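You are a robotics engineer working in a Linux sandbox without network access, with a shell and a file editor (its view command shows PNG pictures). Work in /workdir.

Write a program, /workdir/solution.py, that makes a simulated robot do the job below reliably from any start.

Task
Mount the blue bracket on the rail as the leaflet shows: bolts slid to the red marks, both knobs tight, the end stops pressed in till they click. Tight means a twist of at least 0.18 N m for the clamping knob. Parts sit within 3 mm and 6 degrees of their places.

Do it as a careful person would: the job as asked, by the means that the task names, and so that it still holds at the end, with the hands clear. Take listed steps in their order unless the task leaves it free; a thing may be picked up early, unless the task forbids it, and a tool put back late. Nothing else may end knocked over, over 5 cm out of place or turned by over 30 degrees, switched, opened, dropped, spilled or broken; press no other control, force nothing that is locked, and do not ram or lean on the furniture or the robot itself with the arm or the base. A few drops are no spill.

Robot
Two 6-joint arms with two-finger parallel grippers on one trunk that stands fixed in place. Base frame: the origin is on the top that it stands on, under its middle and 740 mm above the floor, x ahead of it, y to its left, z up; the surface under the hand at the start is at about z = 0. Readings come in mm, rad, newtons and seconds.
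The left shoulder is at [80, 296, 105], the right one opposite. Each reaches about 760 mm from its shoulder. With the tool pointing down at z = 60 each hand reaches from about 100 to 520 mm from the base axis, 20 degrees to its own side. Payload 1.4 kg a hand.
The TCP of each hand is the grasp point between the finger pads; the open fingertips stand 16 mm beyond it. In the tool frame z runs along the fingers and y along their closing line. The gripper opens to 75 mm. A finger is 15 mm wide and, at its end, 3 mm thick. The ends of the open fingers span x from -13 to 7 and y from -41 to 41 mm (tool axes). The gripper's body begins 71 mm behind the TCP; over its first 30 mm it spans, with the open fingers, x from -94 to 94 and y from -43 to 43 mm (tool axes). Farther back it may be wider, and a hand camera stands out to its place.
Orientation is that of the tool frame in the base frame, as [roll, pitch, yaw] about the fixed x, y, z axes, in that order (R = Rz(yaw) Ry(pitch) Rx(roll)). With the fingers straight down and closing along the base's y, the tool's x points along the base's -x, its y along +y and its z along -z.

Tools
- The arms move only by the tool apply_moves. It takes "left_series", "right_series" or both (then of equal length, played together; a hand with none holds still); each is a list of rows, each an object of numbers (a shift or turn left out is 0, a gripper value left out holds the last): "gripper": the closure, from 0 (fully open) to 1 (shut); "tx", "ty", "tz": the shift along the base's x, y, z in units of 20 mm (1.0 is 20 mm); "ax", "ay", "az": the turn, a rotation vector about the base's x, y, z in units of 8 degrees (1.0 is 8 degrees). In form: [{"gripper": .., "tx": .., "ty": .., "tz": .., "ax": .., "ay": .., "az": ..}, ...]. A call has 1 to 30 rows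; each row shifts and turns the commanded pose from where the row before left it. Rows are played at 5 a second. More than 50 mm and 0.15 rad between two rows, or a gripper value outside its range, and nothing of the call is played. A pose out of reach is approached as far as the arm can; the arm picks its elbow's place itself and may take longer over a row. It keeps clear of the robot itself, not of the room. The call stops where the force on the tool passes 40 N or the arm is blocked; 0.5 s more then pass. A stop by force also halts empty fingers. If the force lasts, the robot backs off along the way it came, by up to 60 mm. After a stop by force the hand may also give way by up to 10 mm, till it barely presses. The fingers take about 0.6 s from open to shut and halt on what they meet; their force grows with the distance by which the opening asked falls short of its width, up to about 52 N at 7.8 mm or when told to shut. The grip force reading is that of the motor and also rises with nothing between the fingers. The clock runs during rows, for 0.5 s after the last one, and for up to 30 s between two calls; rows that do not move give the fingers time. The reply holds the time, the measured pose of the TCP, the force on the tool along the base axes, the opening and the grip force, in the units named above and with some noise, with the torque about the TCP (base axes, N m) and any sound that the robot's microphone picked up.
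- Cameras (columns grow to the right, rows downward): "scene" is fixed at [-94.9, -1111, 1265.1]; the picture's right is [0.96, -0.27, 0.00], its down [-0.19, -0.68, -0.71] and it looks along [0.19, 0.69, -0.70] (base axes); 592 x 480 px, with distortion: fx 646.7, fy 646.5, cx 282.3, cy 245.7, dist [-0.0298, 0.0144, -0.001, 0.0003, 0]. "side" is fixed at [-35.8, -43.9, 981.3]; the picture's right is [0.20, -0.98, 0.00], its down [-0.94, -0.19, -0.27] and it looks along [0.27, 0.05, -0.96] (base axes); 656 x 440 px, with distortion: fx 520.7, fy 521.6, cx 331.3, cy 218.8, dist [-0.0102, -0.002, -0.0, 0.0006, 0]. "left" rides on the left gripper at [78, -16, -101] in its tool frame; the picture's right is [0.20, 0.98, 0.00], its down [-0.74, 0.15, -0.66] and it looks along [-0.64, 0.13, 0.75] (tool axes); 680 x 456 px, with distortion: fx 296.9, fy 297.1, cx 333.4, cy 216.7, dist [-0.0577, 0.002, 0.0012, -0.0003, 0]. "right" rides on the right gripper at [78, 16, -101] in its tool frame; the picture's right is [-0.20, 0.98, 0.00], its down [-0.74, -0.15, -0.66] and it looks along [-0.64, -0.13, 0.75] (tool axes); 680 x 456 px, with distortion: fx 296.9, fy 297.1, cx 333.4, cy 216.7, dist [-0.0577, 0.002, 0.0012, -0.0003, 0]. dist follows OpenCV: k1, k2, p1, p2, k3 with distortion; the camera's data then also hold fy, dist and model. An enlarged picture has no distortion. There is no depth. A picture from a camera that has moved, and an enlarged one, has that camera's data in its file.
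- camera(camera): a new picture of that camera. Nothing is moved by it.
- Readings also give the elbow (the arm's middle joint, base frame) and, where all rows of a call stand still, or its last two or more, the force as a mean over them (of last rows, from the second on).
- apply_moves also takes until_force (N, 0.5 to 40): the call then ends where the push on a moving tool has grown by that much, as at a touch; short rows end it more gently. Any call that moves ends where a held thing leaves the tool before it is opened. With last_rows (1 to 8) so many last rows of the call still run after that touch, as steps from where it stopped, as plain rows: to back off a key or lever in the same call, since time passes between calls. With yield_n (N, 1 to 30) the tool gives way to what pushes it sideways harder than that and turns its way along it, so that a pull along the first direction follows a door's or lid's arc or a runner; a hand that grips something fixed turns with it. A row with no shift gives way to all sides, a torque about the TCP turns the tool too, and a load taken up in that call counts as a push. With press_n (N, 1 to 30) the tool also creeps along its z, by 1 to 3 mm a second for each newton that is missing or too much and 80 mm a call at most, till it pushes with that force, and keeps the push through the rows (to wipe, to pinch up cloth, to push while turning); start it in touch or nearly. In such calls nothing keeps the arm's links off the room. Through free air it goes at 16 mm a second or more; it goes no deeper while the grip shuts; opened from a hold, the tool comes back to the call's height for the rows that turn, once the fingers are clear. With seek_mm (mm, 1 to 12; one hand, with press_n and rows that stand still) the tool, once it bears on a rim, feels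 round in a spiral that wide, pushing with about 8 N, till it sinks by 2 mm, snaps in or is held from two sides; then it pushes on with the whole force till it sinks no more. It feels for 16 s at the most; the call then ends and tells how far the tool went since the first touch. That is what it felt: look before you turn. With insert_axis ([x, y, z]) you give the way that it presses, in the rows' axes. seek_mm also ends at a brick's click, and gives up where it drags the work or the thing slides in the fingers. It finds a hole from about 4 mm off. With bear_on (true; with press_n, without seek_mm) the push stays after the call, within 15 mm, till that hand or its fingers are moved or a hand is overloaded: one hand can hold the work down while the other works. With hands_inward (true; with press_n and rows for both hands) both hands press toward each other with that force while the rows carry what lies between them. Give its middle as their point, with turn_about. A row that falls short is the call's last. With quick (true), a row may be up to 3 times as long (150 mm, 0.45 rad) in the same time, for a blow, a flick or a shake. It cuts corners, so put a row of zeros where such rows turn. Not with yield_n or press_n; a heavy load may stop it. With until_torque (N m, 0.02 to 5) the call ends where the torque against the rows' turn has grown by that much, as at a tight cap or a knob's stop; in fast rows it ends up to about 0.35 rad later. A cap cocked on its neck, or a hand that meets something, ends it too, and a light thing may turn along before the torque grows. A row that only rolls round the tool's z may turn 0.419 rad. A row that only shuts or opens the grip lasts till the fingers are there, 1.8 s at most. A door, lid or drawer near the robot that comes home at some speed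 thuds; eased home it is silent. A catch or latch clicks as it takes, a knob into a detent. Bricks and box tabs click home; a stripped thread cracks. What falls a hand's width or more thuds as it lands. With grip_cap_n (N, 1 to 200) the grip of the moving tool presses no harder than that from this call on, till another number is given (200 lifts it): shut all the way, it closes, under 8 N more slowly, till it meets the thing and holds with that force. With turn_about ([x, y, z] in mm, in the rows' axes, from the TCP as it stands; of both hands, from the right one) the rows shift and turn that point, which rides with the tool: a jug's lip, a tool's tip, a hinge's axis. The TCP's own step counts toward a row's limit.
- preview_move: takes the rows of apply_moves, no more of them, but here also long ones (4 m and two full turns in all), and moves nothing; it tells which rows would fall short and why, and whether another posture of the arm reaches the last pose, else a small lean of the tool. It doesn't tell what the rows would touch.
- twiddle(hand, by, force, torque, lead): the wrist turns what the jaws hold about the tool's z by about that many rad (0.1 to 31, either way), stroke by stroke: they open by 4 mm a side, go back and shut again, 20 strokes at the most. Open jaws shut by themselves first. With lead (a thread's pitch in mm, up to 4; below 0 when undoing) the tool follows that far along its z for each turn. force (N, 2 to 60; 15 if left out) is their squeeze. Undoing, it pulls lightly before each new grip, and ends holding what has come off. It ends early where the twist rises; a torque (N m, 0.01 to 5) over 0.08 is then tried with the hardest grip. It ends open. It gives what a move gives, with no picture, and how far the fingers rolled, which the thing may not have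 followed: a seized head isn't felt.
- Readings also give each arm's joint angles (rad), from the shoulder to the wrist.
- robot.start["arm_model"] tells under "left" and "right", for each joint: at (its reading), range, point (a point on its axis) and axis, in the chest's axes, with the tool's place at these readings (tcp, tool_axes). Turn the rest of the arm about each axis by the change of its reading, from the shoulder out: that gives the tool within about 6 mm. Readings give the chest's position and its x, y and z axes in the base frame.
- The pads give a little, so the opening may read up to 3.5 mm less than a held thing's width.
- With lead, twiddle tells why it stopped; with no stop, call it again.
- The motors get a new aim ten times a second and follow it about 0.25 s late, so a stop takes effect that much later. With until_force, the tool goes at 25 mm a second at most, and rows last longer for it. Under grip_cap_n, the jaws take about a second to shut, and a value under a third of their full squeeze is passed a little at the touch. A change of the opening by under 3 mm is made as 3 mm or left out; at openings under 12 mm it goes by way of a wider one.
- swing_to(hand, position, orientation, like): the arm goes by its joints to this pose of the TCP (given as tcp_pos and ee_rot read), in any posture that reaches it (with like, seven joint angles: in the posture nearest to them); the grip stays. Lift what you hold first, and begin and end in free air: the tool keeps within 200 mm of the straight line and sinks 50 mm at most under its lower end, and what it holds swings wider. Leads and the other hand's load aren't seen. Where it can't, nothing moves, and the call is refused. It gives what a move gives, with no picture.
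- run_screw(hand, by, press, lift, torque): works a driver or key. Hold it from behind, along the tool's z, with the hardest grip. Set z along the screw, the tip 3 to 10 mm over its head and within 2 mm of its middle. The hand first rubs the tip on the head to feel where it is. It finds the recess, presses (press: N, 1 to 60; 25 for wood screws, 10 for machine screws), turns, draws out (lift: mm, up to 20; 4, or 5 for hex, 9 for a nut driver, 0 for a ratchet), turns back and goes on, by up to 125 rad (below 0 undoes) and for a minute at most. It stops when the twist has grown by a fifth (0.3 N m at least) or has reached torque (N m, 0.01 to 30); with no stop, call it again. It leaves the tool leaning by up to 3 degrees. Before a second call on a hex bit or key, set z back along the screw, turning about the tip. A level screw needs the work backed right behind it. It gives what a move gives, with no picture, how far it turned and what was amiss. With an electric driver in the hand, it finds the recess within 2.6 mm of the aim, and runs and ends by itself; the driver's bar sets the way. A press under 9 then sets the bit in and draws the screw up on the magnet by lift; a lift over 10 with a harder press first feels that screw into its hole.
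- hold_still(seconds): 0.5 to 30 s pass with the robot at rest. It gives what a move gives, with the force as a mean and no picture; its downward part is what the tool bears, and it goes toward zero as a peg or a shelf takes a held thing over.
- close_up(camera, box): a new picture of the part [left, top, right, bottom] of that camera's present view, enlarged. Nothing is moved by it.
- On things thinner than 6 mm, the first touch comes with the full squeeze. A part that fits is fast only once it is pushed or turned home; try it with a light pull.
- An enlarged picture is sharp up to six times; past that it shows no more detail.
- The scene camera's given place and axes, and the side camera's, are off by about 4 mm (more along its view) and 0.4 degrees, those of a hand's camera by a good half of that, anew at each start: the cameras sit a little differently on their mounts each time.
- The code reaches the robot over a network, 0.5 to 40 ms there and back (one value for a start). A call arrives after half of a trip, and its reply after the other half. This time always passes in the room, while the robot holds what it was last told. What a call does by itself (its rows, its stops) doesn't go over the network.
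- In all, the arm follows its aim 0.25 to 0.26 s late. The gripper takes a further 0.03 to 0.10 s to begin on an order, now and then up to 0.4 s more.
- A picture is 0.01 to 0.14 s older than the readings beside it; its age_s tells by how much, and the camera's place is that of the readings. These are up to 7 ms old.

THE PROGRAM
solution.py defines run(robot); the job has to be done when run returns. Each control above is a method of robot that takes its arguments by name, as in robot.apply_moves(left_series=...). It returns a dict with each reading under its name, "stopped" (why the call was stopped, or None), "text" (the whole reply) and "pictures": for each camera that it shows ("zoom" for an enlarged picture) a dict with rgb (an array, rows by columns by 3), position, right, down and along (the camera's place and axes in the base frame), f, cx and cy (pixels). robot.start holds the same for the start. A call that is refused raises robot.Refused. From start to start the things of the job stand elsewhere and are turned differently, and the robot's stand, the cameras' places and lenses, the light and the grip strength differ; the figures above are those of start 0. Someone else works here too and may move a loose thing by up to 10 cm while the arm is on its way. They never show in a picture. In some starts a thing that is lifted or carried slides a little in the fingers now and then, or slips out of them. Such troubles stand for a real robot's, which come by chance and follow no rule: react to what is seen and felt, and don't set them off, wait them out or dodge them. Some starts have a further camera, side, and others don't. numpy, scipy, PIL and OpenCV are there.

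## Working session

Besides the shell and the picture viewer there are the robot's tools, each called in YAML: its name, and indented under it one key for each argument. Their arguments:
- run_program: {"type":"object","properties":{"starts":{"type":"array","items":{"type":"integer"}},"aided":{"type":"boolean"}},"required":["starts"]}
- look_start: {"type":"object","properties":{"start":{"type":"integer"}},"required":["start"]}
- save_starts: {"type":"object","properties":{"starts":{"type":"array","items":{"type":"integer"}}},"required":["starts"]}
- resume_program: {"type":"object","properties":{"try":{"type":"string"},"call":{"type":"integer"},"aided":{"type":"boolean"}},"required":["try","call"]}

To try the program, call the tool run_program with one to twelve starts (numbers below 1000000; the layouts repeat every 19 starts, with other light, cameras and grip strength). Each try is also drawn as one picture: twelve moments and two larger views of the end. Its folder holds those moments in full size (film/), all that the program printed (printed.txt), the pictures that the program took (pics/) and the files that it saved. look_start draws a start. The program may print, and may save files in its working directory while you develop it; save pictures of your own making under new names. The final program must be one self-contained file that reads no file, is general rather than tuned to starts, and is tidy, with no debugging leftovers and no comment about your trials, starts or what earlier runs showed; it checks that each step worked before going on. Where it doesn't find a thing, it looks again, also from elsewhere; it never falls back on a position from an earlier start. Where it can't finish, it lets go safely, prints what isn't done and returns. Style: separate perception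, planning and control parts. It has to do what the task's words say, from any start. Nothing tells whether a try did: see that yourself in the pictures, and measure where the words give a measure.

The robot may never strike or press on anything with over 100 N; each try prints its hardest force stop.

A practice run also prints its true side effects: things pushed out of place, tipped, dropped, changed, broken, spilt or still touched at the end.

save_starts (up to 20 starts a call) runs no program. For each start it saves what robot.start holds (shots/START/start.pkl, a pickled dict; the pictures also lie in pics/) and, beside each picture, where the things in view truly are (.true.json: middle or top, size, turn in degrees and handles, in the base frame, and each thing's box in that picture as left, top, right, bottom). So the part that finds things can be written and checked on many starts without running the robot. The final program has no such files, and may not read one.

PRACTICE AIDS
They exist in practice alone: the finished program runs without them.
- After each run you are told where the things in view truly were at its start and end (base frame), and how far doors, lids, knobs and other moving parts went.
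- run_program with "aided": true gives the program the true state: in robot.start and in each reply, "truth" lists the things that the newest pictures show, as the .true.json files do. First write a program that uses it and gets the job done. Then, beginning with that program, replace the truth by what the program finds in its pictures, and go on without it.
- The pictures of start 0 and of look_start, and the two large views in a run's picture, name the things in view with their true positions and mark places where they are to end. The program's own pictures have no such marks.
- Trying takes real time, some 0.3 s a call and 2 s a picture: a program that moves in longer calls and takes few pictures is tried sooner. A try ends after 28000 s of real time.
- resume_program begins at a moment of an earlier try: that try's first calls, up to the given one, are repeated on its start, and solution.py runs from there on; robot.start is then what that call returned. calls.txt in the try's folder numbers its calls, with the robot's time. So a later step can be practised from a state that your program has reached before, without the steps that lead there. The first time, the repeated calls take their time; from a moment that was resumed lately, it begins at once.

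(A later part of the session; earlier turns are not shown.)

```bash
cd /workdir && cat src/d_planning.py
```

```text
# =============================================================================
# PLANNING: kinematics, clearance, viewpoints, paths, grasps and transfers
# =============================================================================

DOWN = turn(Y, np.pi)          # the tool pointing down, its camera towards the robot
PAD = np.array([-1.0, 0, 0])   # the middle of the fingertips in the tool's x
JOINT_MARGIN = 0.07
WRIST = np.arange(6) >= 3
STIFFNESS = np.where(WRIST, 12500.0, 80000.0)   # of the joints, in N mm per rad
HARDEST_PUSH = 30.0
RAISE = 40.0                   # how far the hand comes down to a thing and goes up from it
SPARE_OPENING = 12.0
TURNING_OPENING = 37.5         # of the fingers as they go back round a knob
CELL = 10.0
CELLS = np.dstack(np.meshgrid(np.arange(0, 560, CELL), np.arange(-660, 660, CELL), [0.0], indexing="ij"))


class Trouble(Exception):
    """Something can't be done, or didn't go as planned."""


class Chain:
    """An arm's kinematics: a turning base, three parallel joints, then wrist yaw and roll."""

    def __init__(self, start, side):
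        model = start["arm_model"][side]
        used = [k for k, axis in enumerate(model["axis"]) if any(axis)]
        chest = pose(np.array(start["chest axes"], float).T, start["chest position"])
        self.at, self.limits = np.array(model["at"])[used], np.array(model["range"])[used]
        self.points = transform(chest, np.array(model["point"])[used])
        self.axes = unit(np.array(model["axis"])[used] @ chest[:3, :3].T)
        self.home = chest @ pose(Rotation.from_matrix(np.array(model["tool_axes"]).T).as_matrix(), model["tcp"])
        self.wrist = self.points[5] + self.axes[5] * ((self.points[4] - self.points[5]) @ self.axes[5])

    def corrected(self, stand, flange):
        """This chain with its stand and its tool moved a little."""
        chain = copy.copy(self)
        chain.points, chain.wrist = transform(stand, self.points), transform(stand, self.wrist)
        chain.axes, chain.home = self.axes @ stand[:3, :3].T, stand @ self.home @ flange
        return chain

    def forward(self, q, joints=6):
        """The tool's pose; for fewer joints, the motion that these give to the rest of the arm."""
        T = np.eye(4)
        for k in range(joints):
            T = T @ turn(self.axes[k], q[..., k] - self.at[k], self.points[k])
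        return T @ self.home if joints == 6 else T

    def inverse(self, T):
        """The joint angles with the elbow up; NaN where the pose is too far."""
        (up, pitch, _, _, yaw, roll), (base, shoulder, elbow, hinge, _, _) = self.axes, self.points
        motion = T @ inverse(self.home)
        swing = angle_about(up, self.wrist - base, transform(motion, self.wrist) - base)
        motion = turn(up, -swing, base) @ motion
        R = motion[..., :3, :3]
        aside = (np.arcsin(np.clip(R @ roll @ pitch, -1, 1)) - np.arcsin(roll @ pitch)) * np.sign(
            np.cross(yaw, roll) @ pitch)
        dip = angle_about(pitch, roll, R @ roll)
        rolled = angle_about(roll, pitch, (turn(yaw, -aside) @ turn(pitch, -dip))[..., :3, :3] @ R @ pitch)
        span = transform(motion, self.wrist) - transform(turn(pitch, dip), self.wrist - hinge) - shoulder
        upper, fore = elbow - shoulder, hinge - elbow
        cosine = (length(span) ** 2 - upper @ upper - fore @ fore) / (2 * length(upper) * length(fore))
        bend = np.arccos(np.where(abs(cosine) < 1, cosine, np.nan)) - angle_about(pitch, upper, fore)
        lean = angle_about(pitch, upper + transform(turn(pitch, bend), fore), span)
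        return wrapped(self.at + np.stack([swing, lean, bend, dip - lean - bend, aside, rolled], -1))


def finger_points():
    """Points over the surface of the finger on the +y side, densest at the tip."""
    points = []
    for z in (16, 14.5, 11, 7, 3, -2.3, -8, -14, -20, -28, -35, -42, -48, -57, -70):
        x0, x1, y0, y1 = (np.interp(-z, -FINGER_CUTS[:, 0], FINGER_CUTS[:, k]) for k in range(1, 5))
        points.append(grid(np.linspace(x0, x1, 2 + int((x1 - x0) / (6 + (16 - z) / 5))), (y0, y1), (z,)))
    return np.vstack(points)


FINGER_POINTS = finger_points()
HAND_BALLS = np.vstack([
    grid(np.linspace(-88, 2, 6), (-37, 0, 37), (-79,), (8,)),
    [(-44, 0, -110, 34), (-44, 0, -140, 34), (-44, 0, -170, 48), (10, 0, -122, 12), (45, 0, -118, 18)]])


def both_fingers(opening):
    half = np.asarray(opening)[..., None, None] / 2
    return np.concatenate([(FINGER_POINTS + half * Y) * (1, s, 1) for s in SIDES], -2)


class ArmModel:
    """What the planner knows of an arm.

    The robot reads and commands poses by the nominal chain. The planner works with the
    calibrated chain and with true joint angles, which are the readings plus offsets.
    """

    def __init__(self, chain, mount):
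        self.nominal, self.chain, self.mount, self.offsets = chain, chain, mount, np.zeros(6)
        self.reading = chain.at

    @property
    def joints(self):
        return self.reading + self.offsets

    @property
    def tool(self):
        return self.chain.forward(self.joints)

    @property
    def base(self):
        return self.chain.points[0] * (1, 1, 0)

    def leeway(self, q):
        """How far the joints are from their ends, truly or as read; negative or NaN when out of reach."""
        low, high = self.chain.limits.T + (np.maximum(self.offsets, 0), np.minimum(self.offsets, 0))
        return np.minimum(np.minimum(q - low, high - q).min(-1), q[..., 2] - 0.3) - JOINT_MARGIN

    def clearance(self, q, opening, bodies, floor=-500.0, load=None, table=0.0):
        """The least gap between the arm and the bodies; the fingertips may come close to the floor."""
        tool = self.chain.forward(q)
        fingers = transform(tool, both_fingers(np.broadcast_to(opening, q.shape[:-1])))
        allowance = 0.03 * (FINGERTIP - np.tile(FINGER_POINTS[:, 2], 2))
        tips = allowance < 0.3
        fingers[..., tips, 2] = np.maximum(fingers[..., tips, 2], np.asarray(floor)[..., None] + 5)
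        balls = np.vstack([HAND_BALLS, np.r_[self.mount[:3, 3] - 12 * self.mount[:3, 2], 18]])
        if load is not None:
            balls = np.vstack([balls, np.c_[load, np.zeros(len(load))]])
        forearm = np.linspace(self.chain.points[2], self.chain.points[3], 5)[2:]
        points = [fingers, transform(tool, balls[:, :3]), transform(self.chain.forward(q, 3), forearm)]
        return room(np.concatenate(points, -2), np.r_[allowance, balls[:, 3] + 3, np.full(3, 50)], bodies, table)

    def effort(self, tools, opening, bodies, floor=-500.0, least=1.0, leniency=0.0):
        """A cost for each tool pose: high near joint ends and obstacles, infinite where it can't be taken."""
        q = self.chain.inverse(tools)
        leeway, cost = self.leeway(q) + leniency * JOINT_MARGIN / 2, np.full(tools.shape[:-2], np.inf)
        ok = leeway > 0
        if ok.any():
            opening, floor = (np.broadcast_to(a, ok.shape)[ok] for a in (opening, floor))
            gap = self.clearance(q[ok], opening, bodies, floor) + leniency
            cost[ok] = np.where(gap > least, 8 / (1 + np.maximum(gap, 0)) + 0.1 / (0.03 + leeway[ok]), np.inf)
        return cost

    def levers(self, q):
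        """How fast the fingertips sink as each joint turns."""
        tips = transform(self.chain.forward(q + 0.001 * np.eye(7, 6)), FINGERTIP * Z)
        return (tips[6, 2] - tips[:6, 2]) / 0.001

    def post_as_read(self):
        """The robot keeps clear of its post by its readings, so the post seems to stand there too."""
        tool = moved(turn(Z, heading(-self.base)) @ DOWN, (110, 0, 75))
        return POST.shape, tool @ inverse(self.nominal.forward(self.chain.inverse(tool) - self.offsets))

    def ready(self, bearing):
        """A raised, drawn-in posture that faces the given way."""
        q = np.r_[0, -0.15, 1.55, 1.35, np.pi / 2, 0]
        swing = wrapped(bearing - heading(self.chain.wrist - self.base)) * self.chain.axes[0, 2]
        return q + np.r_[self.chain.at[0] + swing, np.zeros(5)]

    def line(self, A, B, step):
        """Joint angles along the straight way of the tool from A to B."""
        twist = difference(B, A)
        rows = int(max(length(twist[:3]), 150 * length(twist[3:])) / step) + 1
        return self.chain.inverse(nudged(A, np.linspace(0, 1, rows + 1)[1:, None] * twist))

    def path(self, start, goal, opening, bodies, load=None):
        """The corners of a clear way between two postures, or None."""
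        far = length((self.chain.forward(start) - self.chain.forward(goal))[:3, 3]) > 50

        def lifts(q):
            drawn_in = np.r_[q[0], self.ready(0)[1:5], q[5]]
            raised = [q - (0, angle, 0, 0, 0, 0) for angle in (0, 0.12, 0.3)]
            return [r for r in raised if not far or self.chain.forward(r)[2, 3] > 100] + [drawn_in]

        wanted = min(15, self.clearance(np.array([start, goal]), opening, bodies, load=load).min() - 1)
        ways = [np.array([start, a, b, goal]) for a in lifts(start) for b in lifts(goal)]
        for way in sorted(ways, key=lambda way: length(np.diff(way, axis=0)).sum()):
            dense = np.vstack([np.linspace(a, b, 2 + int(abs(b - a).max() / 0.03)) for a, b in zip(way, way[1:])])
            if self.clearance(dense, opening, bodies, load=load).min() >= wanted:
                return way
        return None

    def viewpoints(self, target, distance, opening, bodies, screens, least):
        """Postures, best first, from which the camera sees a point clear of the fingers."""
        yaw, pitch, roll = grid(np.arange(0, 360, 15), (-15, 0, 15, 30), (-25, 0, 25)).T * DEG
        tools = turn(Z, yaw) @ DOWN @ turn(Y, pitch) @ turn(X, roll)
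        ray = unit(np.array([0, 0, 85]) - self.mount[:3, 3])
        tools = moved(tools, target - transform(tools, self.mount[:3, 3] + distance * ray))
        q, slant = self.chain.inverse(tools), angle_between(tools[:, :3, :3] @ ray, -Z)
        cost = self.effort(tools, opening, bodies, least=least) + 4 * slant ** 2 + 0.5 * length(q - self.joints)
        for k in np.argsort(cost)[:np.isfinite(cost).sum()]:
            eye = transform(tools[k], self.mount[:3, 3])
            if cast(screens, eye, unit(target - eye)[None])[0][0] > distance - 25:
                yield q[k]


def far_apart(postures, start, count):
    """Some of the postures that differ as much as can be, in a short order from the start."""
    chosen, way = [start], [start]
    for _ in range(min(count, len(postures))):
        gaps = length((postures[:, None] - chosen) * (1.5, 2, 2, 2, 2, 0.6)).min(1)
        chosen.append(postures[gaps.argmax()])
    del chosen[0]
    while chosen:
        way.append(chosen.pop(length(np.array(chosen) - way[-1]).argmin()))
    return way[1:]


class Scene:
    """What is known of the table: the rail, the parts on it, loose parts and everything else."""

    def __init__(self, arms):
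        self.arms = arms
        self.fixed = [Thing(POST, np.eye(4))] + [Thing(FOOT, pose(p=arm.base)) for arm in arms]
        self.leaflet = self.rail = None
        self.boards, self.loose = [], []
        self.bare = np.zeros(CELLS.shape[:2], bool)
        self.mounted = {}   # (kind, end): pose in the rail's frame

    def on_rail(self, rail=None, skip=()):
        rail = self.rail if rail is None else rail
        return [(kind.shape, rail @ T) for (kind, end), T in self.mounted.items() if (kind, end) not in skip]

    def furniture(self):
        """The big bodies, which are known only roughly."""
        return [thing.body for thing in (*self.fixed, self.leaflet) if thing]

    def standing(self, skip=()):
        """Every body on the table; `skip` names loose things, boards or (kind, end) pairs to leave out."""
        rail = [] if self.rail is None else [(RAIL.shape, self.rail)] + self.on_rail(skip=skip)
        return self.furniture() + [thing.body for thing in self.boards + self.loose if thing not in skip] + rail

    def obstacles(self, arm, skip=()):
        """Until the leaflet has been seen, the far side of the table counts as taken."""
        unseen = [] if self.leaflet else [(LEAFLET.shape, shift(390, y) @ turn(Z, -np.pi / 2)) for y in (-200, 200)]
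        parked = [(PARKED_ARM, pose(p=other.base)) for other in self.arms if other is not arm]
        return self.standing(skip) + unseen + parked + [arm.post_as_read()]

    def grounded(self, part):
        """A loose part's pose with the height that its place implies, and the height of the floor round it.

        An arm sees heights a little wrongly, but its fingers err alike; so this pose is only for planning.
        """
        foot = part.centre * (1, 1, 0) + BOARD_TOP / 2 * Z
        outside = min([board.kind.shape.distance(transform(inverse(board.pose), foot[None]))[0]
                       for board in self.boards], default=np.inf)
        heights = [h for h in part.kind.heights if (outside < 5 if h else outside > -5.5)]
        height = min(heights, key=lambda h: abs(h - part.bottom))
        if part.bottom > height + 9:
            return part.pose, part.bottom
        return moved(part.pose, (height - part.bottom) * Z), min(height, BOARD_TOP)

    def adopt(self, part):
        """Count a loose part as mounted if it already sits on the rail in its own way; tells whether it does."""
        kind, T = part.kind, inverse(self.rail) @ part.pose
        end = 0 if kind is BRACKET else int(np.sign(T[0, 3]))
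        T = nearest_alike(kind, T, place_of(kind, end))
        off, along = abs(difference(T, place_of(kind, end))), {BOLT: SLOT_END - MARK + 3, STOP: 12}.get(kind, 6)
        if (kind, end) in self.mounted or (off > (along, 3, 10 if kind is KNOB else 4, 0.15, 0.15, 0.3)).any():
            return False
        self.mounted[kind, end] = flattened(T) @ shift(z=T[2, 3])
        self.loose.remove(part)
        return True

    def bolt_tip(self, end):
        """The tip of the bolt at one end, or the point midway between both, in the rail's frame."""
        tips = [transform(self.mounted[BOLT, side], BOLT_LENGTH * Z) for side in ((end,) if end else SIDES)]
        return np.mean(tips, 0) * (abs(end), abs(end) / 2, 1)

    def level(self, place):
        """The height of the highest part of the rail, or of what is on it, close to a place."""
        rays = unit(np.c_[grid((-8, 0, 8), (-8, 0, 8)), np.full(9, -1000.0)])
        depth = cast([(RAIL.shape, self.rail)] + self.on_rail(), np.r_[place[:2], 1000.0], rays)[0]
        return max(1000 - np.median(depth), 0.0)


class Grasps:
    """The ways to take a part, its symmetry aside, as tool poses in the part's frame."""

    STEP = 7.5

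    def __init__(self, kind, *families):
        """Each family: the point pinched, the closing line's turn from y, width, depth past it, greatest lean."""
        rows = [(*family[:4], lean, number) for number, family in enumerate(families)
                for lean in np.arange(-family[4], family[4] + 1, self.STEP)]
        points, turns, widths, depths, leans, numbers = (np.array(column, float) for column in zip(*rows))
        pads = PAD + (FINGERTIP - depths)[:, None] * Z
        tools = pose(rotation(turns * DEG), points) @ turn(Y, leans * DEG) @ DOWN @ pose(p=-pads)
        fits = np.array([kind.shape.distance(transform(tool, both_fingers(width + 2))).min() > 0
                         for tool, width in zip(tools, widths)])
        self.tools, self.widths, self.depths = tools[fits], widths[fits], depths[fits]
        self.lean_gap = np.where(numbers[:, None] == numbers, abs(leans[:, None] - leans), np.inf)[fits][:, fits]


GRASPS = {
    BOLT: Grasps(BOLT, *[((0, 0, 25.5), yaw * Z, 10, 6, 120) for yaw in range(0, 180, 30)]),
    BRACKET: Grasps(BRACKET, *[((0, 29, 32), yaw * Z, 5, 9, 15) for yaw in (0, 180)]),
    WASHER: Grasps(WASHER, ((0, 0, 2), 0 * Z, 24, 4, 0)),
    KNOB: Grasps(KNOB, ((0, 0, 18), 0 * Z, 31, 5.5, 180)),
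    STOP: Grasps(STOP, ((0, 0, 8), 0 * Z, 32, 5, 180), ((0, 0, 8), 90 * Z, 14, 5, 180),
                 *[((0, 0, 4), 90 * s * X, 22, 5, 90) for s in SIDES])}
TURNING_GRASP = Grasps(KNOB, ((0, 0, 18), 0 * Z, 31, 3, 0)).tools[0]


def place_of(kind, end):
    """Where a part belongs, in the rail's frame."""
    if kind is BRACKET:
        return shift(z=RAIL_TOP)
    if kind is STOP:
        return shift(end * STOP_PLACE, 0, RAIL_TOP)
    height = {BOLT: SLOT_FLOOR, WASHER: RAIL_TOP + PLATE, KNOB: RAIL_TOP + PLATE + WASHER_HEIGHT}[kind]
    return shift(end * MARK, 0, height)


def route_of(kind, end):
    """Poses, in the rail's frame, that a part passes on the way to its place."""
    place = place_of(kind, end)
    if kind is BOLT:
        return np.array([shift(end * x, 0, SLOT_FLOOR + z) for x, z in
                         ((LANDING, 30), (LANDING, 0), (SLOT_END, 0), (65, 0), (MARK, 0), (MARK, 30))])
    return pose(p=np.outer((40, 20, 4.5 if kind is WASHER else 0), Z)) @ place


def route_costs(arm, kind, route, grasps, widths, bodies, leniency=0.0):
    """For each symmetric turn of the part and each grasp: the cost of taking it along a route."""
    tools = route[:, None, None] @ kind.alike()[:, None] @ grasps
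    lean = angle_between(tools[0, ..., :3, 2], -Z)
    cost, ok = np.full(lean.shape, np.inf), lean < (24 + 6 * leniency) * DEG
    openings = np.broadcast_to(widths, ok.shape)[ok] + 8
    efforts = arm.effort(tools[:, ok], openings, bodies, least=0.0, leniency=leniency)
    cost[ok] = efforts.max(0) + 25 * lean[ok] ** 2
    return cost


def pick_costs(arm, kind, T, floor, bodies, spare=SPARE_OPENING, biases=()):
    """For each grasp of a part that lies on a floor: the cost and the tool's pose.

    `biases` pairs earlier transfers with an extra cost for grasps like theirs.
    """
    grasps = GRASPS[kind]
    tools = T @ kind.alike()[:, None] @ grasps.tools
    lean, skew = angle_between(tools[..., :3, 2], -Z), abs(tools[..., 2, 1])
    corners = FINGER_POINTS[FINGER_POINTS[:, 2] > 10]
    lowest = transform(tools, corners * (1, 0, 1))[..., 2].min(-1) - skew * (grasps.widths + spare) / 2
    back = np.maximum(floor + 0.6 - lowest, 0) / np.maximum(np.cos(lean), 0.1)
    tools = tools @ pose(p=-back[..., None] * Z)
    ok = (lean < 54 * DEG) & (skew < 0.3) & (grasps.depths - back > 1.2)
    cost = np.where(ok, 2 * lean ** 2 + 25 * skew ** 2 + 0.3 * back, np.inf)
    for lift, wider, share in ((0, spare, 1), (RAISE, spare, 0.3), (15, spare, 0), (0, 0, 0)):
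        ok = np.isfinite(cost)
        openings = np.broadcast_to(grasps.widths, ok.shape)[ok] + wider
        effort = arm.effort(moved(tools[ok], lift * Z), openings, bodies, floor)
        cost[ok] += np.where(np.isfinite(effort), share * np.minimum(effort, 99), np.inf)
    for earlier, extra in biases:
        cosine = (((T @ earlier.grasp)[:3, :3] * tools[..., :3, :3]).sum((-1, -2)) - 1) / 2
        cost += extra * (earlier.arm is arm) * (cosine > np.cos((18 if extra > 0 else 8) * DEG))
    best, each = cost.argmin(0), np.arange(cost.shape[1])
    return cost[best, each], tools[best, each]


def plan_stroke(arm, place, grasp, bodies):
    """The cost and the first and last angle of the best clockwise turn about a place's z in a grasp."""
    angles = -np.arange(72) * 10 * DEG
    q = arm.chain.inverse(place @ turn(Z, angles) @ grasp)
    free = (arm.leeway(q) > 0) & (abs(np.diff(q, axis=0, append=q[-1:])).max(1) < 0.5)
    gap = np.full(len(q), -np.inf)
    gap[free] = arm.clearance(q[free], TURNING_OPENING, bodies)
    runs = [(18 / span + np.interp(gap[k:k + span + 1].min(), (-0.5, 0.5, 2, 4), (99, 6, 1.2, 0)),
             angles[[k, k + span]]) for span in range(3, 16) for k in range(36)]
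    return min(runs, key=lambda run: run[0])


def plan_turning(scene, end):
    """The arm that is best placed to turn a knob, and the first and last angle of its strokes."""
    place = scene.rail @ place_of(KNOB, end)
    plans = [plan_stroke(arm, place, TURNING_GRASP, scene.obstacles(arm, [(KNOB, end)])) for arm in scene.arms]
    best = np.argmin([cost for cost, _ in plans])
    return scene.arms[best], plans[best][1]


def plan_presses(scene, end):
    """Arms and tool poses in an end stop's frame, best first, to press it in with the shut fingertips.

    A soft arm pushes by a command far past the touch, and that command too has to clear the robot's post.
    """
    yaw, pitch, roll = grid(np.arange(0, 360, 15), (-12, 0, 12), (-12, 0, 12)).T * DEG
    place = scene.rail @ place_of(STOP, end)
    tools = shift(z=STOP.shape.high[2]) @ turn(Z, yaw) @ DOWN @ turn(Y, pitch) @ turn(X, roll) @ shift(z=-FINGERTIP)
    plans = []
    for arm in scene.arms:
        bodies = scene.obstacles(arm, [(STOP, end)])
        cost = sum(arm.effort(place @ shift(z=z) @ tools, 0, bodies, least=4) for z in (0, RAISE))
        for k in np.flatnonzero(np.isfinite(cost)):
            q = arm.chain.inverse(place @ tools[k])
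            command = q + HARDEST_PUSH * arm.levers(q) / STIFFNESS
            gap = arm.clearance(command, 0, [arm.post_as_read()], table=-500)
            if arm.leeway(command) > 0:
                plans.append((cost[k] + 25 * (pitch[k] ** 2 + roll[k] ** 2) + 0.3 * max(25 - gap, 0), arm, tools[k]))
    return [plan[1:] for plan in sorted(plans, key=lambda plan: plan[0])]


def plan_slide(scene, kind, end):
    """An arm, a grasp and its width with which to slide a part on the rail to its place."""
    grasps, T = GRASPS[kind], scene.mounted[kind, end]
    route = scene.rail @ np.array([moved(T, RAISE * Z), T, place_of(kind, end)])
    costs = np.array([route_costs(arm, kind, route, grasps.tools, grasps.widths + 4,
                                  scene.obstacles(arm, [(kind, end)])) for arm in scene.arms])
    a, fold, g = np.unravel_index(costs.argmin(), costs.shape)
    if not np.isfinite(costs.min()):
        raise Trouble(f"no way to slide the {kind.name}")
    return scene.arms[a], kind.alike()[fold] @ grasps.tools[g], grasps.widths[g]


@dataclass
class Transfer:
    arm: ArmModel
    grasp: np.ndarray      # the tool's pose in the part's frame
    width: float
    opening: float         # of the fingers as they come down
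    low: bool              # whether the fingertips belong on the floor
    cost: float
    end: int = 0           # the end of the rail that the part goes to
    relay: np.ndarray = None   # or the tool's pose where it is set down to be taken anew


def free_spots(scene, part, count=2):
    """Roomy places of bare table for a part: some for each arm, some that both reach."""
    spots = CELLS[scene.bare] + 5 * Z
    bodies = scene.standing([part])
    gap = np.min([shape.distance(transform(inverse(T), spots)) for shape, T in bodies], 0)
    unseen = cv2.distanceTransform(np.pad(scene.bare, 1).astype(np.uint8), cv2.DIST_L2, 3)[1:-1, 1:-1]
    gap = np.minimum(gap, CELL * unseen[scene.bare] + 15) - part.kind.shape.radius
    strain = [np.maximum(abs(length(spots - arm.base) - 300) - 50, 0) for arm in scene.arms]
    chosen = []
    for awkward in (*strain, np.max(strain, 0)):
        worth = np.where(gap > 8, np.minimum(gap, 70) - 0.4 * awkward - 0.03 * length(spots - part.centre), -np.inf)
        for _ in range(count):
            for spot in chosen:
                worth[length(spots - spot) < 70] = -np.inf
            if len(spots) and np.isfinite(worth.max()):
                chosen.append(spots[worth.argmax()] * (1, 1, 0))
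    return chosen


def resting_poses(scene, part):
    kind = part.kind
    return [kind.resting(rest, yaw, spot) for spot in free_spots(scene, part) for rest in kind.rests[:kind.firm]
            for yaw in np.arange(0, 360 / (1 if rest[1] else kind.folds), 30) * DEG]


def plan_set_down(scene, arm):
    """The tool's pose in which an arm can leave the part that it holds on the bare table."""
    held = arm.held
    states = np.array(resting_poses(scene, Thing(held.kind, arm.tool @ held.pose))).reshape(-1, 1, 4, 4)
    tools = (states @ held.kind.alike() @ inverse(held.pose)).reshape(-1, 4, 4)
    cost = 8 * angle_between(tools[:, :3, 2], -Z) ** 2
    for lift in (3, RAISE):
        cost += arm.effort(moved(tools, lift * Z), arm.opening + SPARE_OPENING, scene.obstacles(arm), 0.0)
    if not np.isfinite(cost).any():
        raise Trouble(f"no place to set the {held.kind.name} down")
    return tools[cost.argmin()]


def plan_transfer(scene, part, ends, biases=(), spare=SPARE_OPENING):
    """The next move of a part: straight to the rail if it can go there, else to a better pose.

    Where there is no room for the fingers, they are opened less.
    """
    arms, kind, grasps = scene.arms, part.kind, GRASPS[part.kind]
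    bodies = [scene.obstacles(arm, [part]) for arm in arms]
    T, floor = scene.grounded(part)
    picks = [pick_costs(arm, kind, T, floor, b, spare, biases) for arm, b in zip(arms, bodies)]
    pick, tools = map(np.array, zip(*picks))
    goal = np.array([[route_costs(arm, kind, scene.rail @ route_of(kind, end), grasps.tools, grasps.widths, b).min(0)
                      for arm, b in zip(arms, bodies)] for end in ends])
    total, onward = pick + goal.min(0), None
    if not total.min() < 12 and np.isfinite(pick).any():
        onward, relays = relay_costs(scene, part, bodies, goal.min(0))
        total = pick + np.minimum(goal.min(0), onward)
    a, g = np.unravel_index(total.argmin(), total.shape)
    if not np.isfinite(total[a, g]):
        if spare < SPARE_OPENING:
            raise Trouble(f"no way to take the {kind.name}")
        return plan_transfer(scene, part, ends, biases, spare / 2)
    width, low = grasps.widths[g], transform(tools[a, g], both_fingers(grasps.widths[g]))[:, 2].min() < floor + 1.5
    transfer = Transfer(arms[a], inverse(T) @ tools[a, g], width, width + spare, low, total[a, g])
    if onward is not None and onward[a, g] < goal[:, a, g].min():
        transfer.relay = relays[a, g]
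    else:
        transfer.end = ends[goal[:, a, g].argmin()]
    return transfer


def relay_costs(scene, part, bodies, goal):
    """For each arm and grasp: the cost to the rail by way of the table, and where to set the part down.

    A part may be set down a little tilted, since it settles by itself.
    """
    kind, grasps = part.kind, GRASPS[part.kind]
    states = resting_poses(scene, part)
    if not states:
        return np.full(goal.shape, np.inf), None
    found = [[pick_costs(arm, kind, T, 0.0, b) for T in states] for arm, b in zip(scene.arms, bodies)]
    pick, tools = (np.array([[pair[k] for pair in row] for row in found]) for k in (0, 1))
    tilted = np.where(grasps.lean_gap <= 2 * grasps.STEP, (grasps.lean_gap / 6) ** 2, np.inf)
    like = np.array([[(row + tilted).argmin(1) for row in rows] for rows in pick])
    put = np.take_along_axis(pick, like, 2) + tilted[np.arange(len(tilted)), like] + 5
    onward = np.full(goal.shape, np.inf)
    for _ in range(4):
        remaining = (pick + np.minimum(goal, onward)[:, None]).min((0, 2))
        via = put + remaining[:, None]
        onward = via.min(1)
    arm, grasp = np.indices(goal.shape)
    state = via.argmin(1)
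    return onward, tools[arm, state, like[arm, state, grasp]]
```

```bash
cd /workdir && cat src/c_perception.py
```

```text
# =============================================================================
# PERCEPTION: colours, coarse search and exact fits of known shapes in pictures
# =============================================================================

CREASE = np.cos(50 * DEG)
SHAPE_ERROR = 0.12
LOOSE_SPREAD = (4, 4, 6, 0.08, 0.08, 0.15)
LEANING_SPREAD = (4, 4, 6, 0.2, 0.2, 0.2)
RAIL_SPREAD = (20, 20, 20, 0.1, 0.1, 0.1)
BOARD_SPREAD = (8, 8, 1, 0.005, 0.005, 0.05)
HELD_SPREAD = (1.2, 0.5, 1.2, 0.012, 0.025, 0.05)
SLIPPED_SPREAD = (3, 1, 4, 0.04, 0.2, 0.15)
FAINT = 0.4    # how much an edge counts that parts no colours
GOOD = 0.66    # the score from which a sighting leaves no doubt
CLEAR = 0.6    # from which a part counts as found
FAIR = 0.5     # from which a thing is believed to be where it is expected


def chroma(image):
    """Warmth runs from blue over grey to wood; hue from gold over wood and brown to red."""
    red, green, blue = np.moveaxis(np.log(image + np.float32(8)), -1, 0)
    return red - blue, red - 2 * green + blue


def wood_chroma(picture):
    """The table's warmth, hue and brightness, from a picture whose upper half shows mostly the table."""
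    image = picture["rgb"][:len(picture["rgb"]) // 2]
    warmth, hue = chroma(image)
    wooden = warmth > 0.7 * np.percentile(warmth, 75)
    return tuple(float(np.median(values[wooden])) for values in (warmth, hue, image.max(2)))


def colour_evidence(image, wood):
    """For each colour, how likely each pixel is to show it."""
    warmth, hue = chroma(image)
    hue, level = hue - wood[1], image.max(2)
    maps = np.full((WOOD + 1, *level.shape), 0.5, np.float32)
    maps[RED] = expit((hue - 0.45) / 0.05) * expit((warmth - 0.2) / 0.05)
    maps[GOLD] = expit((-hue - 0.25) / 0.04) * expit((warmth - 0.2) / 0.05)
    maps[BLUE] = expit((-warmth - 0.25) / 0.05)
    grey = expit((0.55 * wood[0] - warmth) / 0.04) * (1 - maps[BLUE])
    maps[DARK] = grey * (0.4 + 0.6 * expit((110 - level) / 12))
    maps[METAL] = grey * expit((level - 75) / 10)
    wooden = np.clip(1 - grey - maps[RED] - maps[GOLD] - maps[BLUE], 0, 1)
    maps[DARK] += wooden * 0.6 * expit((0.4 - level / wood[2]) / 0.05)   # black gloss mirrors the wood
    maps[BROWN] = wooden * expit((hue - 0.07) / 0.025)
    maps[WOOD] = wooden
    return maps


def stated_pose(picture):
    axes = np.array([picture["right"], picture["down"], picture["along"]], float).T
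    return pose(Rotation.from_matrix(axes).as_matrix(), picture["position"])


def sample(image, pixels, outside=None):
    pixels = pixels.astype(np.float32)
    border = cv2.BORDER_REPLICATE if outside is None else cv2.BORDER_CONSTANT
    return cv2.remap(image, pixels[..., 0], pixels[..., 1], cv2.INTER_LINEAR, borderMode=border,
                     borderValue=outside or 0)


class Lens:
    """A camera's place and its projection."""

    def __init__(self, picture, camera_pose):
        self.pose, self.focal = camera_pose, float(picture["f"])
        self.middle = np.array([picture["cx"], picture["cy"]], float)
        self.size = np.array(picture["rgb"].shape[1::-1])

    @property
    def eye(self):
        return self.pose[:3, 3]

    def project(self, points):
        local = transform(inverse(self.pose), points)
        return local[..., :2] / np.maximum(local[..., 2:], 1) * self.focal + self.middle

    def rays(self, pixels):
        return unit(np.c_[(pixels - self.middle) / self.focal, np.ones(len(pixels))]) @ self.pose[:3, :3].T

    def on_level(self, pixels, height):
        rays = self.rays(pixels)
        return self.eye + rays * ((height - self.eye[2]) / np.minimum(rays[:, 2:], -1e-3))

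    def shows(self, points, margin=4):
        pixels = self.project(points)
        ahead = (points - self.eye) @ self.pose[:3, 2] > 10
        return ahead & (pixels > margin).all(-1) & (pixels < self.size - margin).all(-1)


class View(Lens):
    """A picture without distortion, with its colours and the bodies of the hand that took it."""

    def __init__(self, picture, camera_pose, wood, hand):
        super().__init__(picture, camera_pose)
        rgb, self.hand = np.ascontiguousarray(picture["rgb"]), hand
        if picture.get("dist") is not None:
            old, new = (np.array([[self.focal, 0, self.middle[0]], [0, fy, self.middle[1]], [0, 0, 1]])
                        for fy in (picture.get("fy", self.focal), self.focal))
            rgb = cv2.undistort(rgb, old, np.array(picture["dist"], float), None, new)
        self.image = cv2.GaussianBlur(rgb.astype(np.float32), (0, 0), 0.7)
        self.colours = colour_evidence(self.image, wood)

    def silhouette(self, bodies, height=-np.inf):
        """The colour that the solids which rise above a height give each pixel; later ones cover earlier ones."""
        canvas = np.zeros(self.size[::-1], np.uint8)
        for shape, T in bodies:
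            for edges, colour in facets(shape, T, self.eye):
                corners = self.ahead(edges)
                if len(corners) and edges[..., 2].max() > height:
                    paint(canvas, self.project(corners), colour)
        return canvas

    def ahead(self, edges):
        """The ends of the parts of these edges that lie before the camera."""
        depth = (edges - self.eye) @ self.pose[:3, 2] - 20
        cut = depth.prod(1) < 0
        share = depth[cut, :1] / (depth[cut, :1] - depth[cut, 1:])
        return np.vstack([edges[depth >= 0], edges[cut, 0] + share * (edges[cut, 1] - edges[cut, 0])])

    def hidden(self, others, colour=-1, height=-np.inf, margin=2):
        """Where a thing of this colour and at this height can't be told from the other bodies and the hand."""
        taller = (self.silhouette(others, height) > 0) | (self.silhouette(self.hand) > 0)
        return grown(taller | (self.silhouette(others) == colour), margin)


def grown(mask, margin):
    return cv2.dilate(mask.astype(np.uint8), np.ones((2 * margin + 1,) * 2)) > 0


def paint(canvas, pixels, value):
    hull = cv2.convexHull(np.int32(np.clip(pixels, -100000, 100000) * 16))
    cv2.fillConvexPoly(canvas, hull, int(value), shift=4)


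def looks_grey(normals, rays):
    """Polished steel looks grey only where it mirrors what is above the table."""
    slope = (rays * normals).sum(-1)
    return (slope < 0) & (rays[..., 2] > 2 * slope * normals[..., 2])


def facets(shape, T, eye):
    """The edges and colour of each solid, and after a polished one those of its faces that look grey."""
    for solid in shape.solids:
        edges = transform(T, solid.edges)
        yield edges, solid.colour
        if solid.colour == MIRROR:
            for plane in solid.planes:
                face = edges[(abs(solid.edges @ plane[:3] + plane[3]) < 1e-6).all(1)]
                if looks_grey(T[:3, :3] @ plane[:3], unit(face.mean((0, 1)) - eye)):
                    yield face, METAL


def cast(bodies, eye, rays):
    """The first hit of each ray: distance, normal, colour and the number of the body."""
    n = len(rays)
    depth, normal, colour, owner = np.full(n, np.inf), np.zeros((n, 3)), np.zeros(n, int), np.full(n, -1)
    for k, (shape, T) in enumerate(bodies):
        d, facing, c = shape.cast(transform(inverse(T), eye), rays @ T[:3, :3])
        first = d < depth
        depth[first], normal[first], colour[first], owner[first] = d[first], facing[first] @ T[:3, :3].T, c[first], k
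    colour[(colour == MIRROR) & looks_grey(normal, rays)] = METAL
    return depth, normal, colour, owner


class Outline:
    """Points on the visible edges of a shape, and the picture's edges within reach of each."""

    def __init__(self, shape, T, view, others, reach, spacing=4):
        self.view = view
        points, across = self.spread(shape, T, spacing)
        placed = transform(T, points)
        pixels, distance = view.project(placed), length(placed - view.eye)
        beside = view.rays(np.r_[pixels - 0.4 * across, pixels + 0.4 * across])
        depth, normal, colour, owner = (a.reshape(2, len(points), *a.shape[1:])
                                        for a in cast([(shape, T), *others, *view.hand], view.eye, beside))
        slack, own = 0.3 + 2.4 * distance / view.focal, owner == 0
        on_shape = (own & (abs(depth - distance) < slack)).any(0) | (own[0] != own[1])
        depth = np.minimum(depth, 1e6)
        marked = ((colour[0] != colour[1]) | ((normal[0] * normal[1]).sum(1) < CREASE)
                  | (abs(depth[0] - depth[1]) > 2 * slack + 1))
        use = on_shape & marked & (np.minimum(depth.max(0), (depth + 2.5 * own).min(0)) > distance - slack)
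        self.points, self.pixels, self.across = points[use], pixels[use], across[use]
        colours = np.where(own | (colour[0] == colour[1]), colour, UNKNOWN)[:, use]
        self.plain = np.where((colours[0] == colours[1]) | (colours <= MIRROR).all(0), FAINT, 1)
        self.offsets, self.weights = np.zeros((2, 0, 1))
        if use.any():
            self.match(colours, reach)

    def spread(self, shape, T, spacing):
        """Evenly spaced points on contours and creases, and the direction across each in the picture."""
        eye = transform(inverse(T), self.view.eye)
        facing = np.einsum("ekj,ej->ek", shape.edge_normals, eye - shape.edges[:, 0]) > 0
        crease = (shape.edge_normals[:, 0] * shape.edge_normals[:, 1]).sum(1) < CREASE
        contour = (facing[:, 0] != facing[:, 1]) & ~shape.edge_of_hole
        edges = shape.edges[contour | crease & (facing.any(1) | shape.edge_of_hole)]
        ends = self.view.project(transform(T, edges))
        run = ends[:, 1] - ends[:, 0]
        total = np.r_[0, np.cumsum(np.minimum(length(run), 1200))]
        at = np.arange(spacing / 2, total[-1], spacing)
        k = np.searchsorted(total, at) - 1
        share = (at - total[k]) / (total[k + 1] - total[k])
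        points = edges[k, 0] + share[:, None] * (edges[k, 1] - edges[k, 0])
        shown = self.view.shows(transform(T, points))
        return points[shown], (unit(run[k])[:, ::-1] * (-1, 1))[shown]

    def match(self, colours, reach):
        """Weigh the edges across each point by their contrast and by the colours on their sides."""
        steps = np.arange(-reach - 2, reach + 3)
        line = self.pixels[:, None] + steps[:, None] * self.across[:, None]
        along = 1.5 * self.across[:, None, ::-1] * (1, -1)
        profile = sum(sample(self.view.image, line + k * along) for k in (-1, 0, 1)) / 3
        slope = length(profile[:, 2:] - profile[:, :-2]) / 2
        before, here, after = slope[:, :-2], slope[:, 1:-1], slope[:, 2:]
        peak = (here >= before) & (here > after)
        self.offsets = steps[2:-2] + peak * 0.5 * (before - after) / np.minimum(before - 2 * here + after, -1e-6)
        contrast = (here / (length(profile[:, 2:-2]) + 60)) ** 2
        column, row = np.moveaxis(np.clip(np.rint(line), 0, self.view.size - 1).astype(int), -1, 0)
        evidence = self.view.colours[colours[..., None], row, column]
        rise = evidence[..., 4:] - evidence[..., :-4]
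        fitting = np.where(self.plain[:, None] < 1, 0.7, np.clip(0.45 + rise[1] - rise[0], 0.1, 1))
        self.weights = peak * fitting * contrast / (contrast + 0.05 ** 2)

    def pull(self, T, pivot, blur):
        """Per point: how far the nearby edges lie, how well they show, and its motion per twist."""
        placed, view = transform(T, self.points), self.view
        gaps = self.offsets - ((view.project(placed) - self.pixels) * self.across).sum(1)[:, None]
        near = self.weights * np.exp(-0.5 * (gaps / blur) ** 2)
        total = near.sum(1)
        local = transform(inverse(view.pose), placed)
        gain = np.c_[self.across, -(self.across * local[:, :2]).sum(1) / local[:, 2]] * view.focal / local[:, 2:]
        gain = gain @ view.pose[:3, :3].T
        return ((near * gaps).sum(1) / np.maximum(total, 1e-9), total / (total + 0.15) * np.sqrt(near.max(1)),
                np.c_[gain, np.cross(placed - pivot, gain)])


@dataclass
class Sighting:
    pose: np.ndarray
    support: float        # the share of its outline that lies on edges of the picture
    strain: float         # how far it is from where it was expected, in squared spreads
    colouring: float = 0  # how much better its colour fits inside it than around it
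    shown: float = 0      # the share of it that nothing hides

    @property
    def score(self):
        return self.support + 0.4 * self.colouring - 0.005 * min(self.strain, 16)


def best_of(sightings):
    return max(sightings, key=lambda sighting: sighting.score)


def fit(shape, T, views, others, spread, frame=None, reaches=(12, 6, 3)):
    """Move a shape from T until its edges lie on the pictures' edges.

    The six spreads say how far it may be off, along and about the axes of the frame. Its distance
    from the camera is judged by its size, which is trusted only as far as the shape is exact.
    """
    start = frame = pose(p=transform(T, shape.centre)) if frame is None else frame
    in_frame, axes = inverse(frame) @ T, np.kron(np.eye(2), frame[:3, :3])
    doubt = np.r_[transform(T, shape.centre) - views[0].eye, 0, 0, 0] * SHAPE_ERROR / shape.radius
    stiffness = np.linalg.inv(axes @ np.diag(np.square(spread)) @ axes.T + np.outer(doubt, doubt))
    for reach in reaches:
        outlines = [Outline(shape, frame @ in_frame, view, others, reach) for view in views]
        if sum(len(outline.points) for outline in outlines) < 12:
            return Sighting(T, 0.0, 0.0)
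        for blur in np.array([0.5, 0.5, 0.4, 0.4, 0.3, 0.3]) * reach:
            gap, weight, motion = map(np.concatenate,
                                      zip(*[o.pull(frame @ in_frame, frame[:3, 3], blur) for o in outlines]))
            weighted = motion.T * weight / (6 * blur ** 2)
            frame = nudged(frame, np.linalg.solve(weighted @ motion + stiffness,
                                                  weighted @ gap + stiffness @ difference(start, frame)))
    off, plain = difference(start, frame), np.concatenate([outline.plain for outline in outlines])
    frame = nudged(frame, doubt * (doubt @ stiffness @ off))
    return Sighting(frame @ in_frame, float(np.average(weight, weights=plain)), float(off @ stiffness @ off))


def colouring(kind, T, view, hidden):
    """The evidence for a thing's colours inside its silhouette less that around it, and the share of it that shows."""
    painted = view.silhouette([(kind.shape, T)])
    band = max(3, int(3 * view.focal / length(T[:3, 3] - view.eye)))
    inside, around = (painted > MIRROR) & ~hidden, grown(painted, band) & (painted == 0) & ~hidden
    if inside.sum() < 20:
        return 0.0, 0.0
    own = view.colours[(painted[inside], *np.nonzero(inside))].mean()
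    beside = view.colours[kind.colour][around].mean() if around.any() else 0
    return float(own - beside), float(1 - hidden[painted > 0].mean())


def edge_directions(image, faint):
    """Two maps that hold the doubled angle of the edge at each pixel, as a vector as long as the edge is clear."""
    image = cv2.GaussianBlur(np.float32(image), (0, 0), 1.0)
    down, right = np.gradient(np.atleast_3d(image), axis=(0, 1))
    xx, yy, xy = ((a * b).sum(2) for a, b in ((right, right), (down, down), (right, down)))
    return [xx_yy / (xx + yy + faint ** 2) for xx_yy in (xx - yy, 2 * xy)]


def coarse_poses(kind, views, hidden, seed, radius):
    """Match a thing's colours and edges on a level plane: for each rest, matches and poses, the best first.

    The seed is a point of the top that the thing lies on, within the radius of its middle.
    """
    shape, eye = kind.shape, views[0].eye
    colours = sorted({kind.colour} | {solid.colour for solid in shape.solids} - {MIRROR})
    step, level = shape.radius / 30, seed[2] + (shape.centre[2] - shape.low[2])
    half, reach = 45, int(radius / step) + 1
    ticks = np.arange(-half - reach, half + reach + 1) * step
    plane = np.dstack([*np.meshgrid(ticks + seed[0], ticks + seed[1]), np.full((len(ticks),) * 2, level)])
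    maps = seen = 0
    for view, covered in zip(views, hidden):
        pixels = view.project(plane)
        shown = sample(np.float32(~covered), pixels, 0)
        edges = edge_directions(np.log(sample(view.image, pixels) + 20), 0.06)
        maps = maps + shown * np.array([sample(view.colours[colour], pixels) - 0.4 for colour in colours] + edges)
        seen = seen + shown
    maps = maps / np.maximum(seen, 1)
    for rest in kind.rests:
        found, span = [], 2 * np.pi / (kind.folds if rest[1] % 180 == 0 else 1)
        for yaw in np.arange(0, span - 1e-6, min(10 * DEG, 7 / shape.radius)):
            T, canvas = kind.resting(rest, yaw, seed), np.zeros((2 * half + 1,) * 2, np.uint8)
            for edges, colour in facets(shape, T, eye):
                rays = edges.reshape(-1, 3) - eye
                shadow = eye + rays * (level - eye[2]) / np.minimum(rays[:, 2:], -1)
                paint(canvas, (shadow - seed)[:, :2] / step + half, colour)
            rim = edge_directions(np.dstack([canvas > UNKNOWN, canvas > MIRROR]), 0.3)
            templates = np.float32([canvas == colour for colour in colours] + [2 * part for part in rim])
            match = sum(cv2.matchTemplate(*pair, cv2.TM_CCORR) for pair in zip(maps, templates))
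            _, best, _, at = cv2.minMaxLoc(match)
            found.append((best, moved(T, np.r_[(np.array(at) - reach) * step, 0])))
        yield sorted(found, key=lambda pair: -pair[0])


def pose_gap(kind, A, B):
    """How far the corners of a thing are apart between two poses, its symmetry aside."""
    corners = kind.shape.corners
    return length(transform(A @ kind.alike(), corners) - transform(B, corners)).max(1).min()


def nearest_alike(kind, T, like):
    """Of the poses that look the same as T, the one turned most like another."""
    alike = T @ kind.alike()
    return alike[(alike[:, :3, :3] * like[:3, :3]).sum((1, 2)).argmax()]


def guessed(kind, T, views, others, spread, reach, hidden):
    """The sighting from a guess at a pose; it counts less if much is hidden, and nothing inside another body."""
    found = sight(kind, T, views, others, spread, reach=reach, hidden=hidden)
    core = transform(found.pose, 0.7 * kind.shape.corners + 0.3 * kind.shape.centre)
    found.support *= min(1, found.shown / 0.6) * (room(core, 0, others, -np.inf) > -1.5)
    return found


def locate(kind, views, others, seed, radius, spread, tries=3, reach=2.5):
    """The best sighting of a thing that lies in any of its ways within a radius of the seed."""
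    hidden = [view.hidden(others, kind.colour, seed[2] + 9) for view in views]
    ranked, starts = list(coarse_poses(kind, views, hidden, seed, radius)), []
    least = 0.7 * max(poses[0][0] for poses in ranked)
    for poses in ranked:
        own = []
        for match, T in poses:
            if match > least and len(own) < tries and all(pose_gap(kind, T, B) > kind.shape.radius / 12 for B in own):
                own.append(T)
        starts += own
    if not starts:
        return Sighting(np.eye(4), 0.0, 0.0)
    best = best_of(guessed(kind, T, views, others, spread, reach, hidden[0]) for T in starts)
    twins = best.pose @ np.array([np.eye(4), *kind.twins])
    again = best_of(guessed(kind, T, views, others, spread, reach, hidden[0]) for T in twins)
    again.strain += best.strain
    return best_of([best, again])


def settled(kind, found, view, others):
    """The sighting with the part put level in its nearest way of lying, unless it is seen to lean."""
    T, centre = found.pose, transform(found.pose, kind.shape.centre)
    ups = np.vstack([kind.alike()[:, :3, :3] @ turn(axis, tilt * DEG)[2, :3] for axis, tilt in kind.rests])
    up = ups[(ups @ T[2, :3]).argmax()]
    if angle_between(up, T[2, :3]) > 15 * DEG:
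        return found
    T = pose(aligning(T[:3, :3] @ up, Z) @ T[:3, :3])
    T = moved(T, centre - transform(T, kind.shape.centre))
    level = sight(kind, T, [view], others, (3, 3, 3, 0.008, 0.008, 0.1), reach=1.5)
    return level if level.support > found.support - 0.06 else found


def sight(kind, T, views, others, spread, frame=None, reach=2.5, hidden=None):
    """Fit a thing whose edges lie within a reach (in mm) of those at T, and judge the fit."""
    view = views[0]
    scale = view.focal / length(transform(T, kind.shape.centre) - view.eye)
    finest = max(3, 0.8 * scale)
    widest = max(1.5 * finest, reach * scale)
    reaches = np.rint(np.geomspace(widest, finest, 2 + int(np.log2(widest / finest)))).astype(int)
    found = fit(kind.shape, T, views, others, spread, frame, reaches)
    if hidden is None:
        hidden = view.hidden(others, kind.colour, transform(T, kind.shape.centre)[2])
    found.colouring, found.shown = colouring(kind, found.pose, view, hidden)
    return found


def leaning(kind, found, view, others):
    """The sighting of a part, or a clearly better one in which it leans on something."""
    centre = transform(found.pose, kind.shape.centre)
    hidden = view.hidden(others, kind.colour, centre[2])
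    axes = rotation(np.outer(np.arange(0, 360, 45) * DEG + heading(found.pose[:3, 2]), Z)) @ X
    starts = [turn(axis, tilt * DEG, centre) @ found.pose for axis in axes for tilt in (17, 32, 50)]
    best = best_of(guessed(kind, T, [view], others, LEANING_SPREAD, 4, hidden) for T in starts)
    best = guessed(kind, best.pose, [view], others, LOOSE_SPREAD, 2.5, hidden)
    better = best.support > found.support + 0.05 and best.score > found.score + 0.05
    return best if better and best.shown > 0.8 else found


def thread_evidence(T, view):
    """How clearly the stripes of a thread show along the shank of a bolt at T, from 0 to 1."""
    heights, facing = np.arange(13, 28, 0.1), heading(transform(inverse(T), view.eye))
    lines = rings([(5, z) for z in heights], facing + np.array([-0.3, 0, 0.3])).reshape(-1, 3, 3)
    level = np.log(sample(view.image, view.project(transform(T, lines))).sum(-1) + 30)
    level = (level - level.mean(0)) * np.hanning(len(heights))[:, None]
    waves = np.exp(2j * np.pi * np.outer(np.linspace(0.75, 1.3, 12) / PITCH, heights))
    return np.interp((4 * abs(waves @ level) / len(heights)).min(1).max(), (0.04, 0.15), (0, 1))


def recognise(kind, view, others, seed, radius, expected=None):
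    """The pose of a loose part within a radius of the seed, and its score; an expected pose is tried too."""
    found = locate(kind, [view], others, seed, radius, LOOSE_SPREAD)
    if expected is not None:
        still = sight(kind, expected, [view], others, LOOSE_SPREAD, reach=4)
        found = found if found.score > still.score + 0.03 else still
    bonus = kind.faint + (0.14 * thread_evidence(found.pose, view) if kind is BOLT else 0)
    if found.score + bonus < FAIR - 0.05:
        return found.pose, found.score
    if found.score < GOOD:
        found = leaning(kind, found, view, others)
    return settled(kind, found, view, others).pose, found.score + bonus


def in_fingers(kind, T, view, others, pads):
    """The sighting of a part that is held at T, unless it is clearly seen to have slid or swung between the pads."""
    found = sight(kind, T, [view], others, HELD_SPREAD, pads)
    if found.support > 0.45 and found.strain < 6:
        return found
    slides = [shift(x, 0, z) @ turn(Y, tilt) for (x, z), tilt in itertools.product(
        ((0, 0), (0, 5), (0, -5), (4, 0), (-4, 0)), (-0.25, 0, 0.25))]
    slid = best_of(sight(kind, pads @ slide @ inverse(pads) @ T, [view], others, SLIPPED_SPREAD, pads, 4)
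                   for slide in slides)
    again = sight(kind, slid.pose, [view], others, HELD_SPREAD, pads)
    clearly = 0.03 + 0.01 * pose_gap(kind, again.pose, found.pose)
    return again if again.score > found.score + clearly and again.support > found.support + clearly / 2 else found


def board_near(place, views, others):
    """The board that the views show near a place, or None."""
    views = sorted(views, key=lambda view: angle_between(place - view.eye, view.pose[:3, :3] @ (0, -0.3, 1)))[:4]
    found = [locate(kind, views, others, place * (1, 1, 0), 90, BOARD_SPREAD, 2, 6) for kind in BOARDS]
    best = int(np.argmax([sighting.score for sighting in found]))
    return Thing(BOARDS[best], found[best].pose) if found[best].score > 0.35 else None


def patches(kind, view, hidden, level, least=0.1):
    """The places on a level plane of patches that have a thing's colour and about its size."""
    mask = ((view.colours[kind.colour] > 0.5) & ~hidden).astype(np.uint8)
    mask = cv2.morphologyEx(mask, cv2.MORPH_CLOSE, np.ones((3, 3)))
    _, _, stats, middles = cv2.connectedComponentsWithStats(mask)
    if len(stats) < 2:
        return np.zeros((0, 3))
    places = view.on_level(middles[1:], level)
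    depth = (places - view.eye) @ view.pose[:3, 2]
    full = np.prod(np.sort(kind.shape.high - kind.shape.low)[1:])
    share = stats[1:, cv2.CC_STAT_AREA] * (depth / view.focal) ** 2 / full
    order = np.argsort(abs(np.log(share / 0.7)))
    return places[order][((share > least) & (share < 3))[order]]
```

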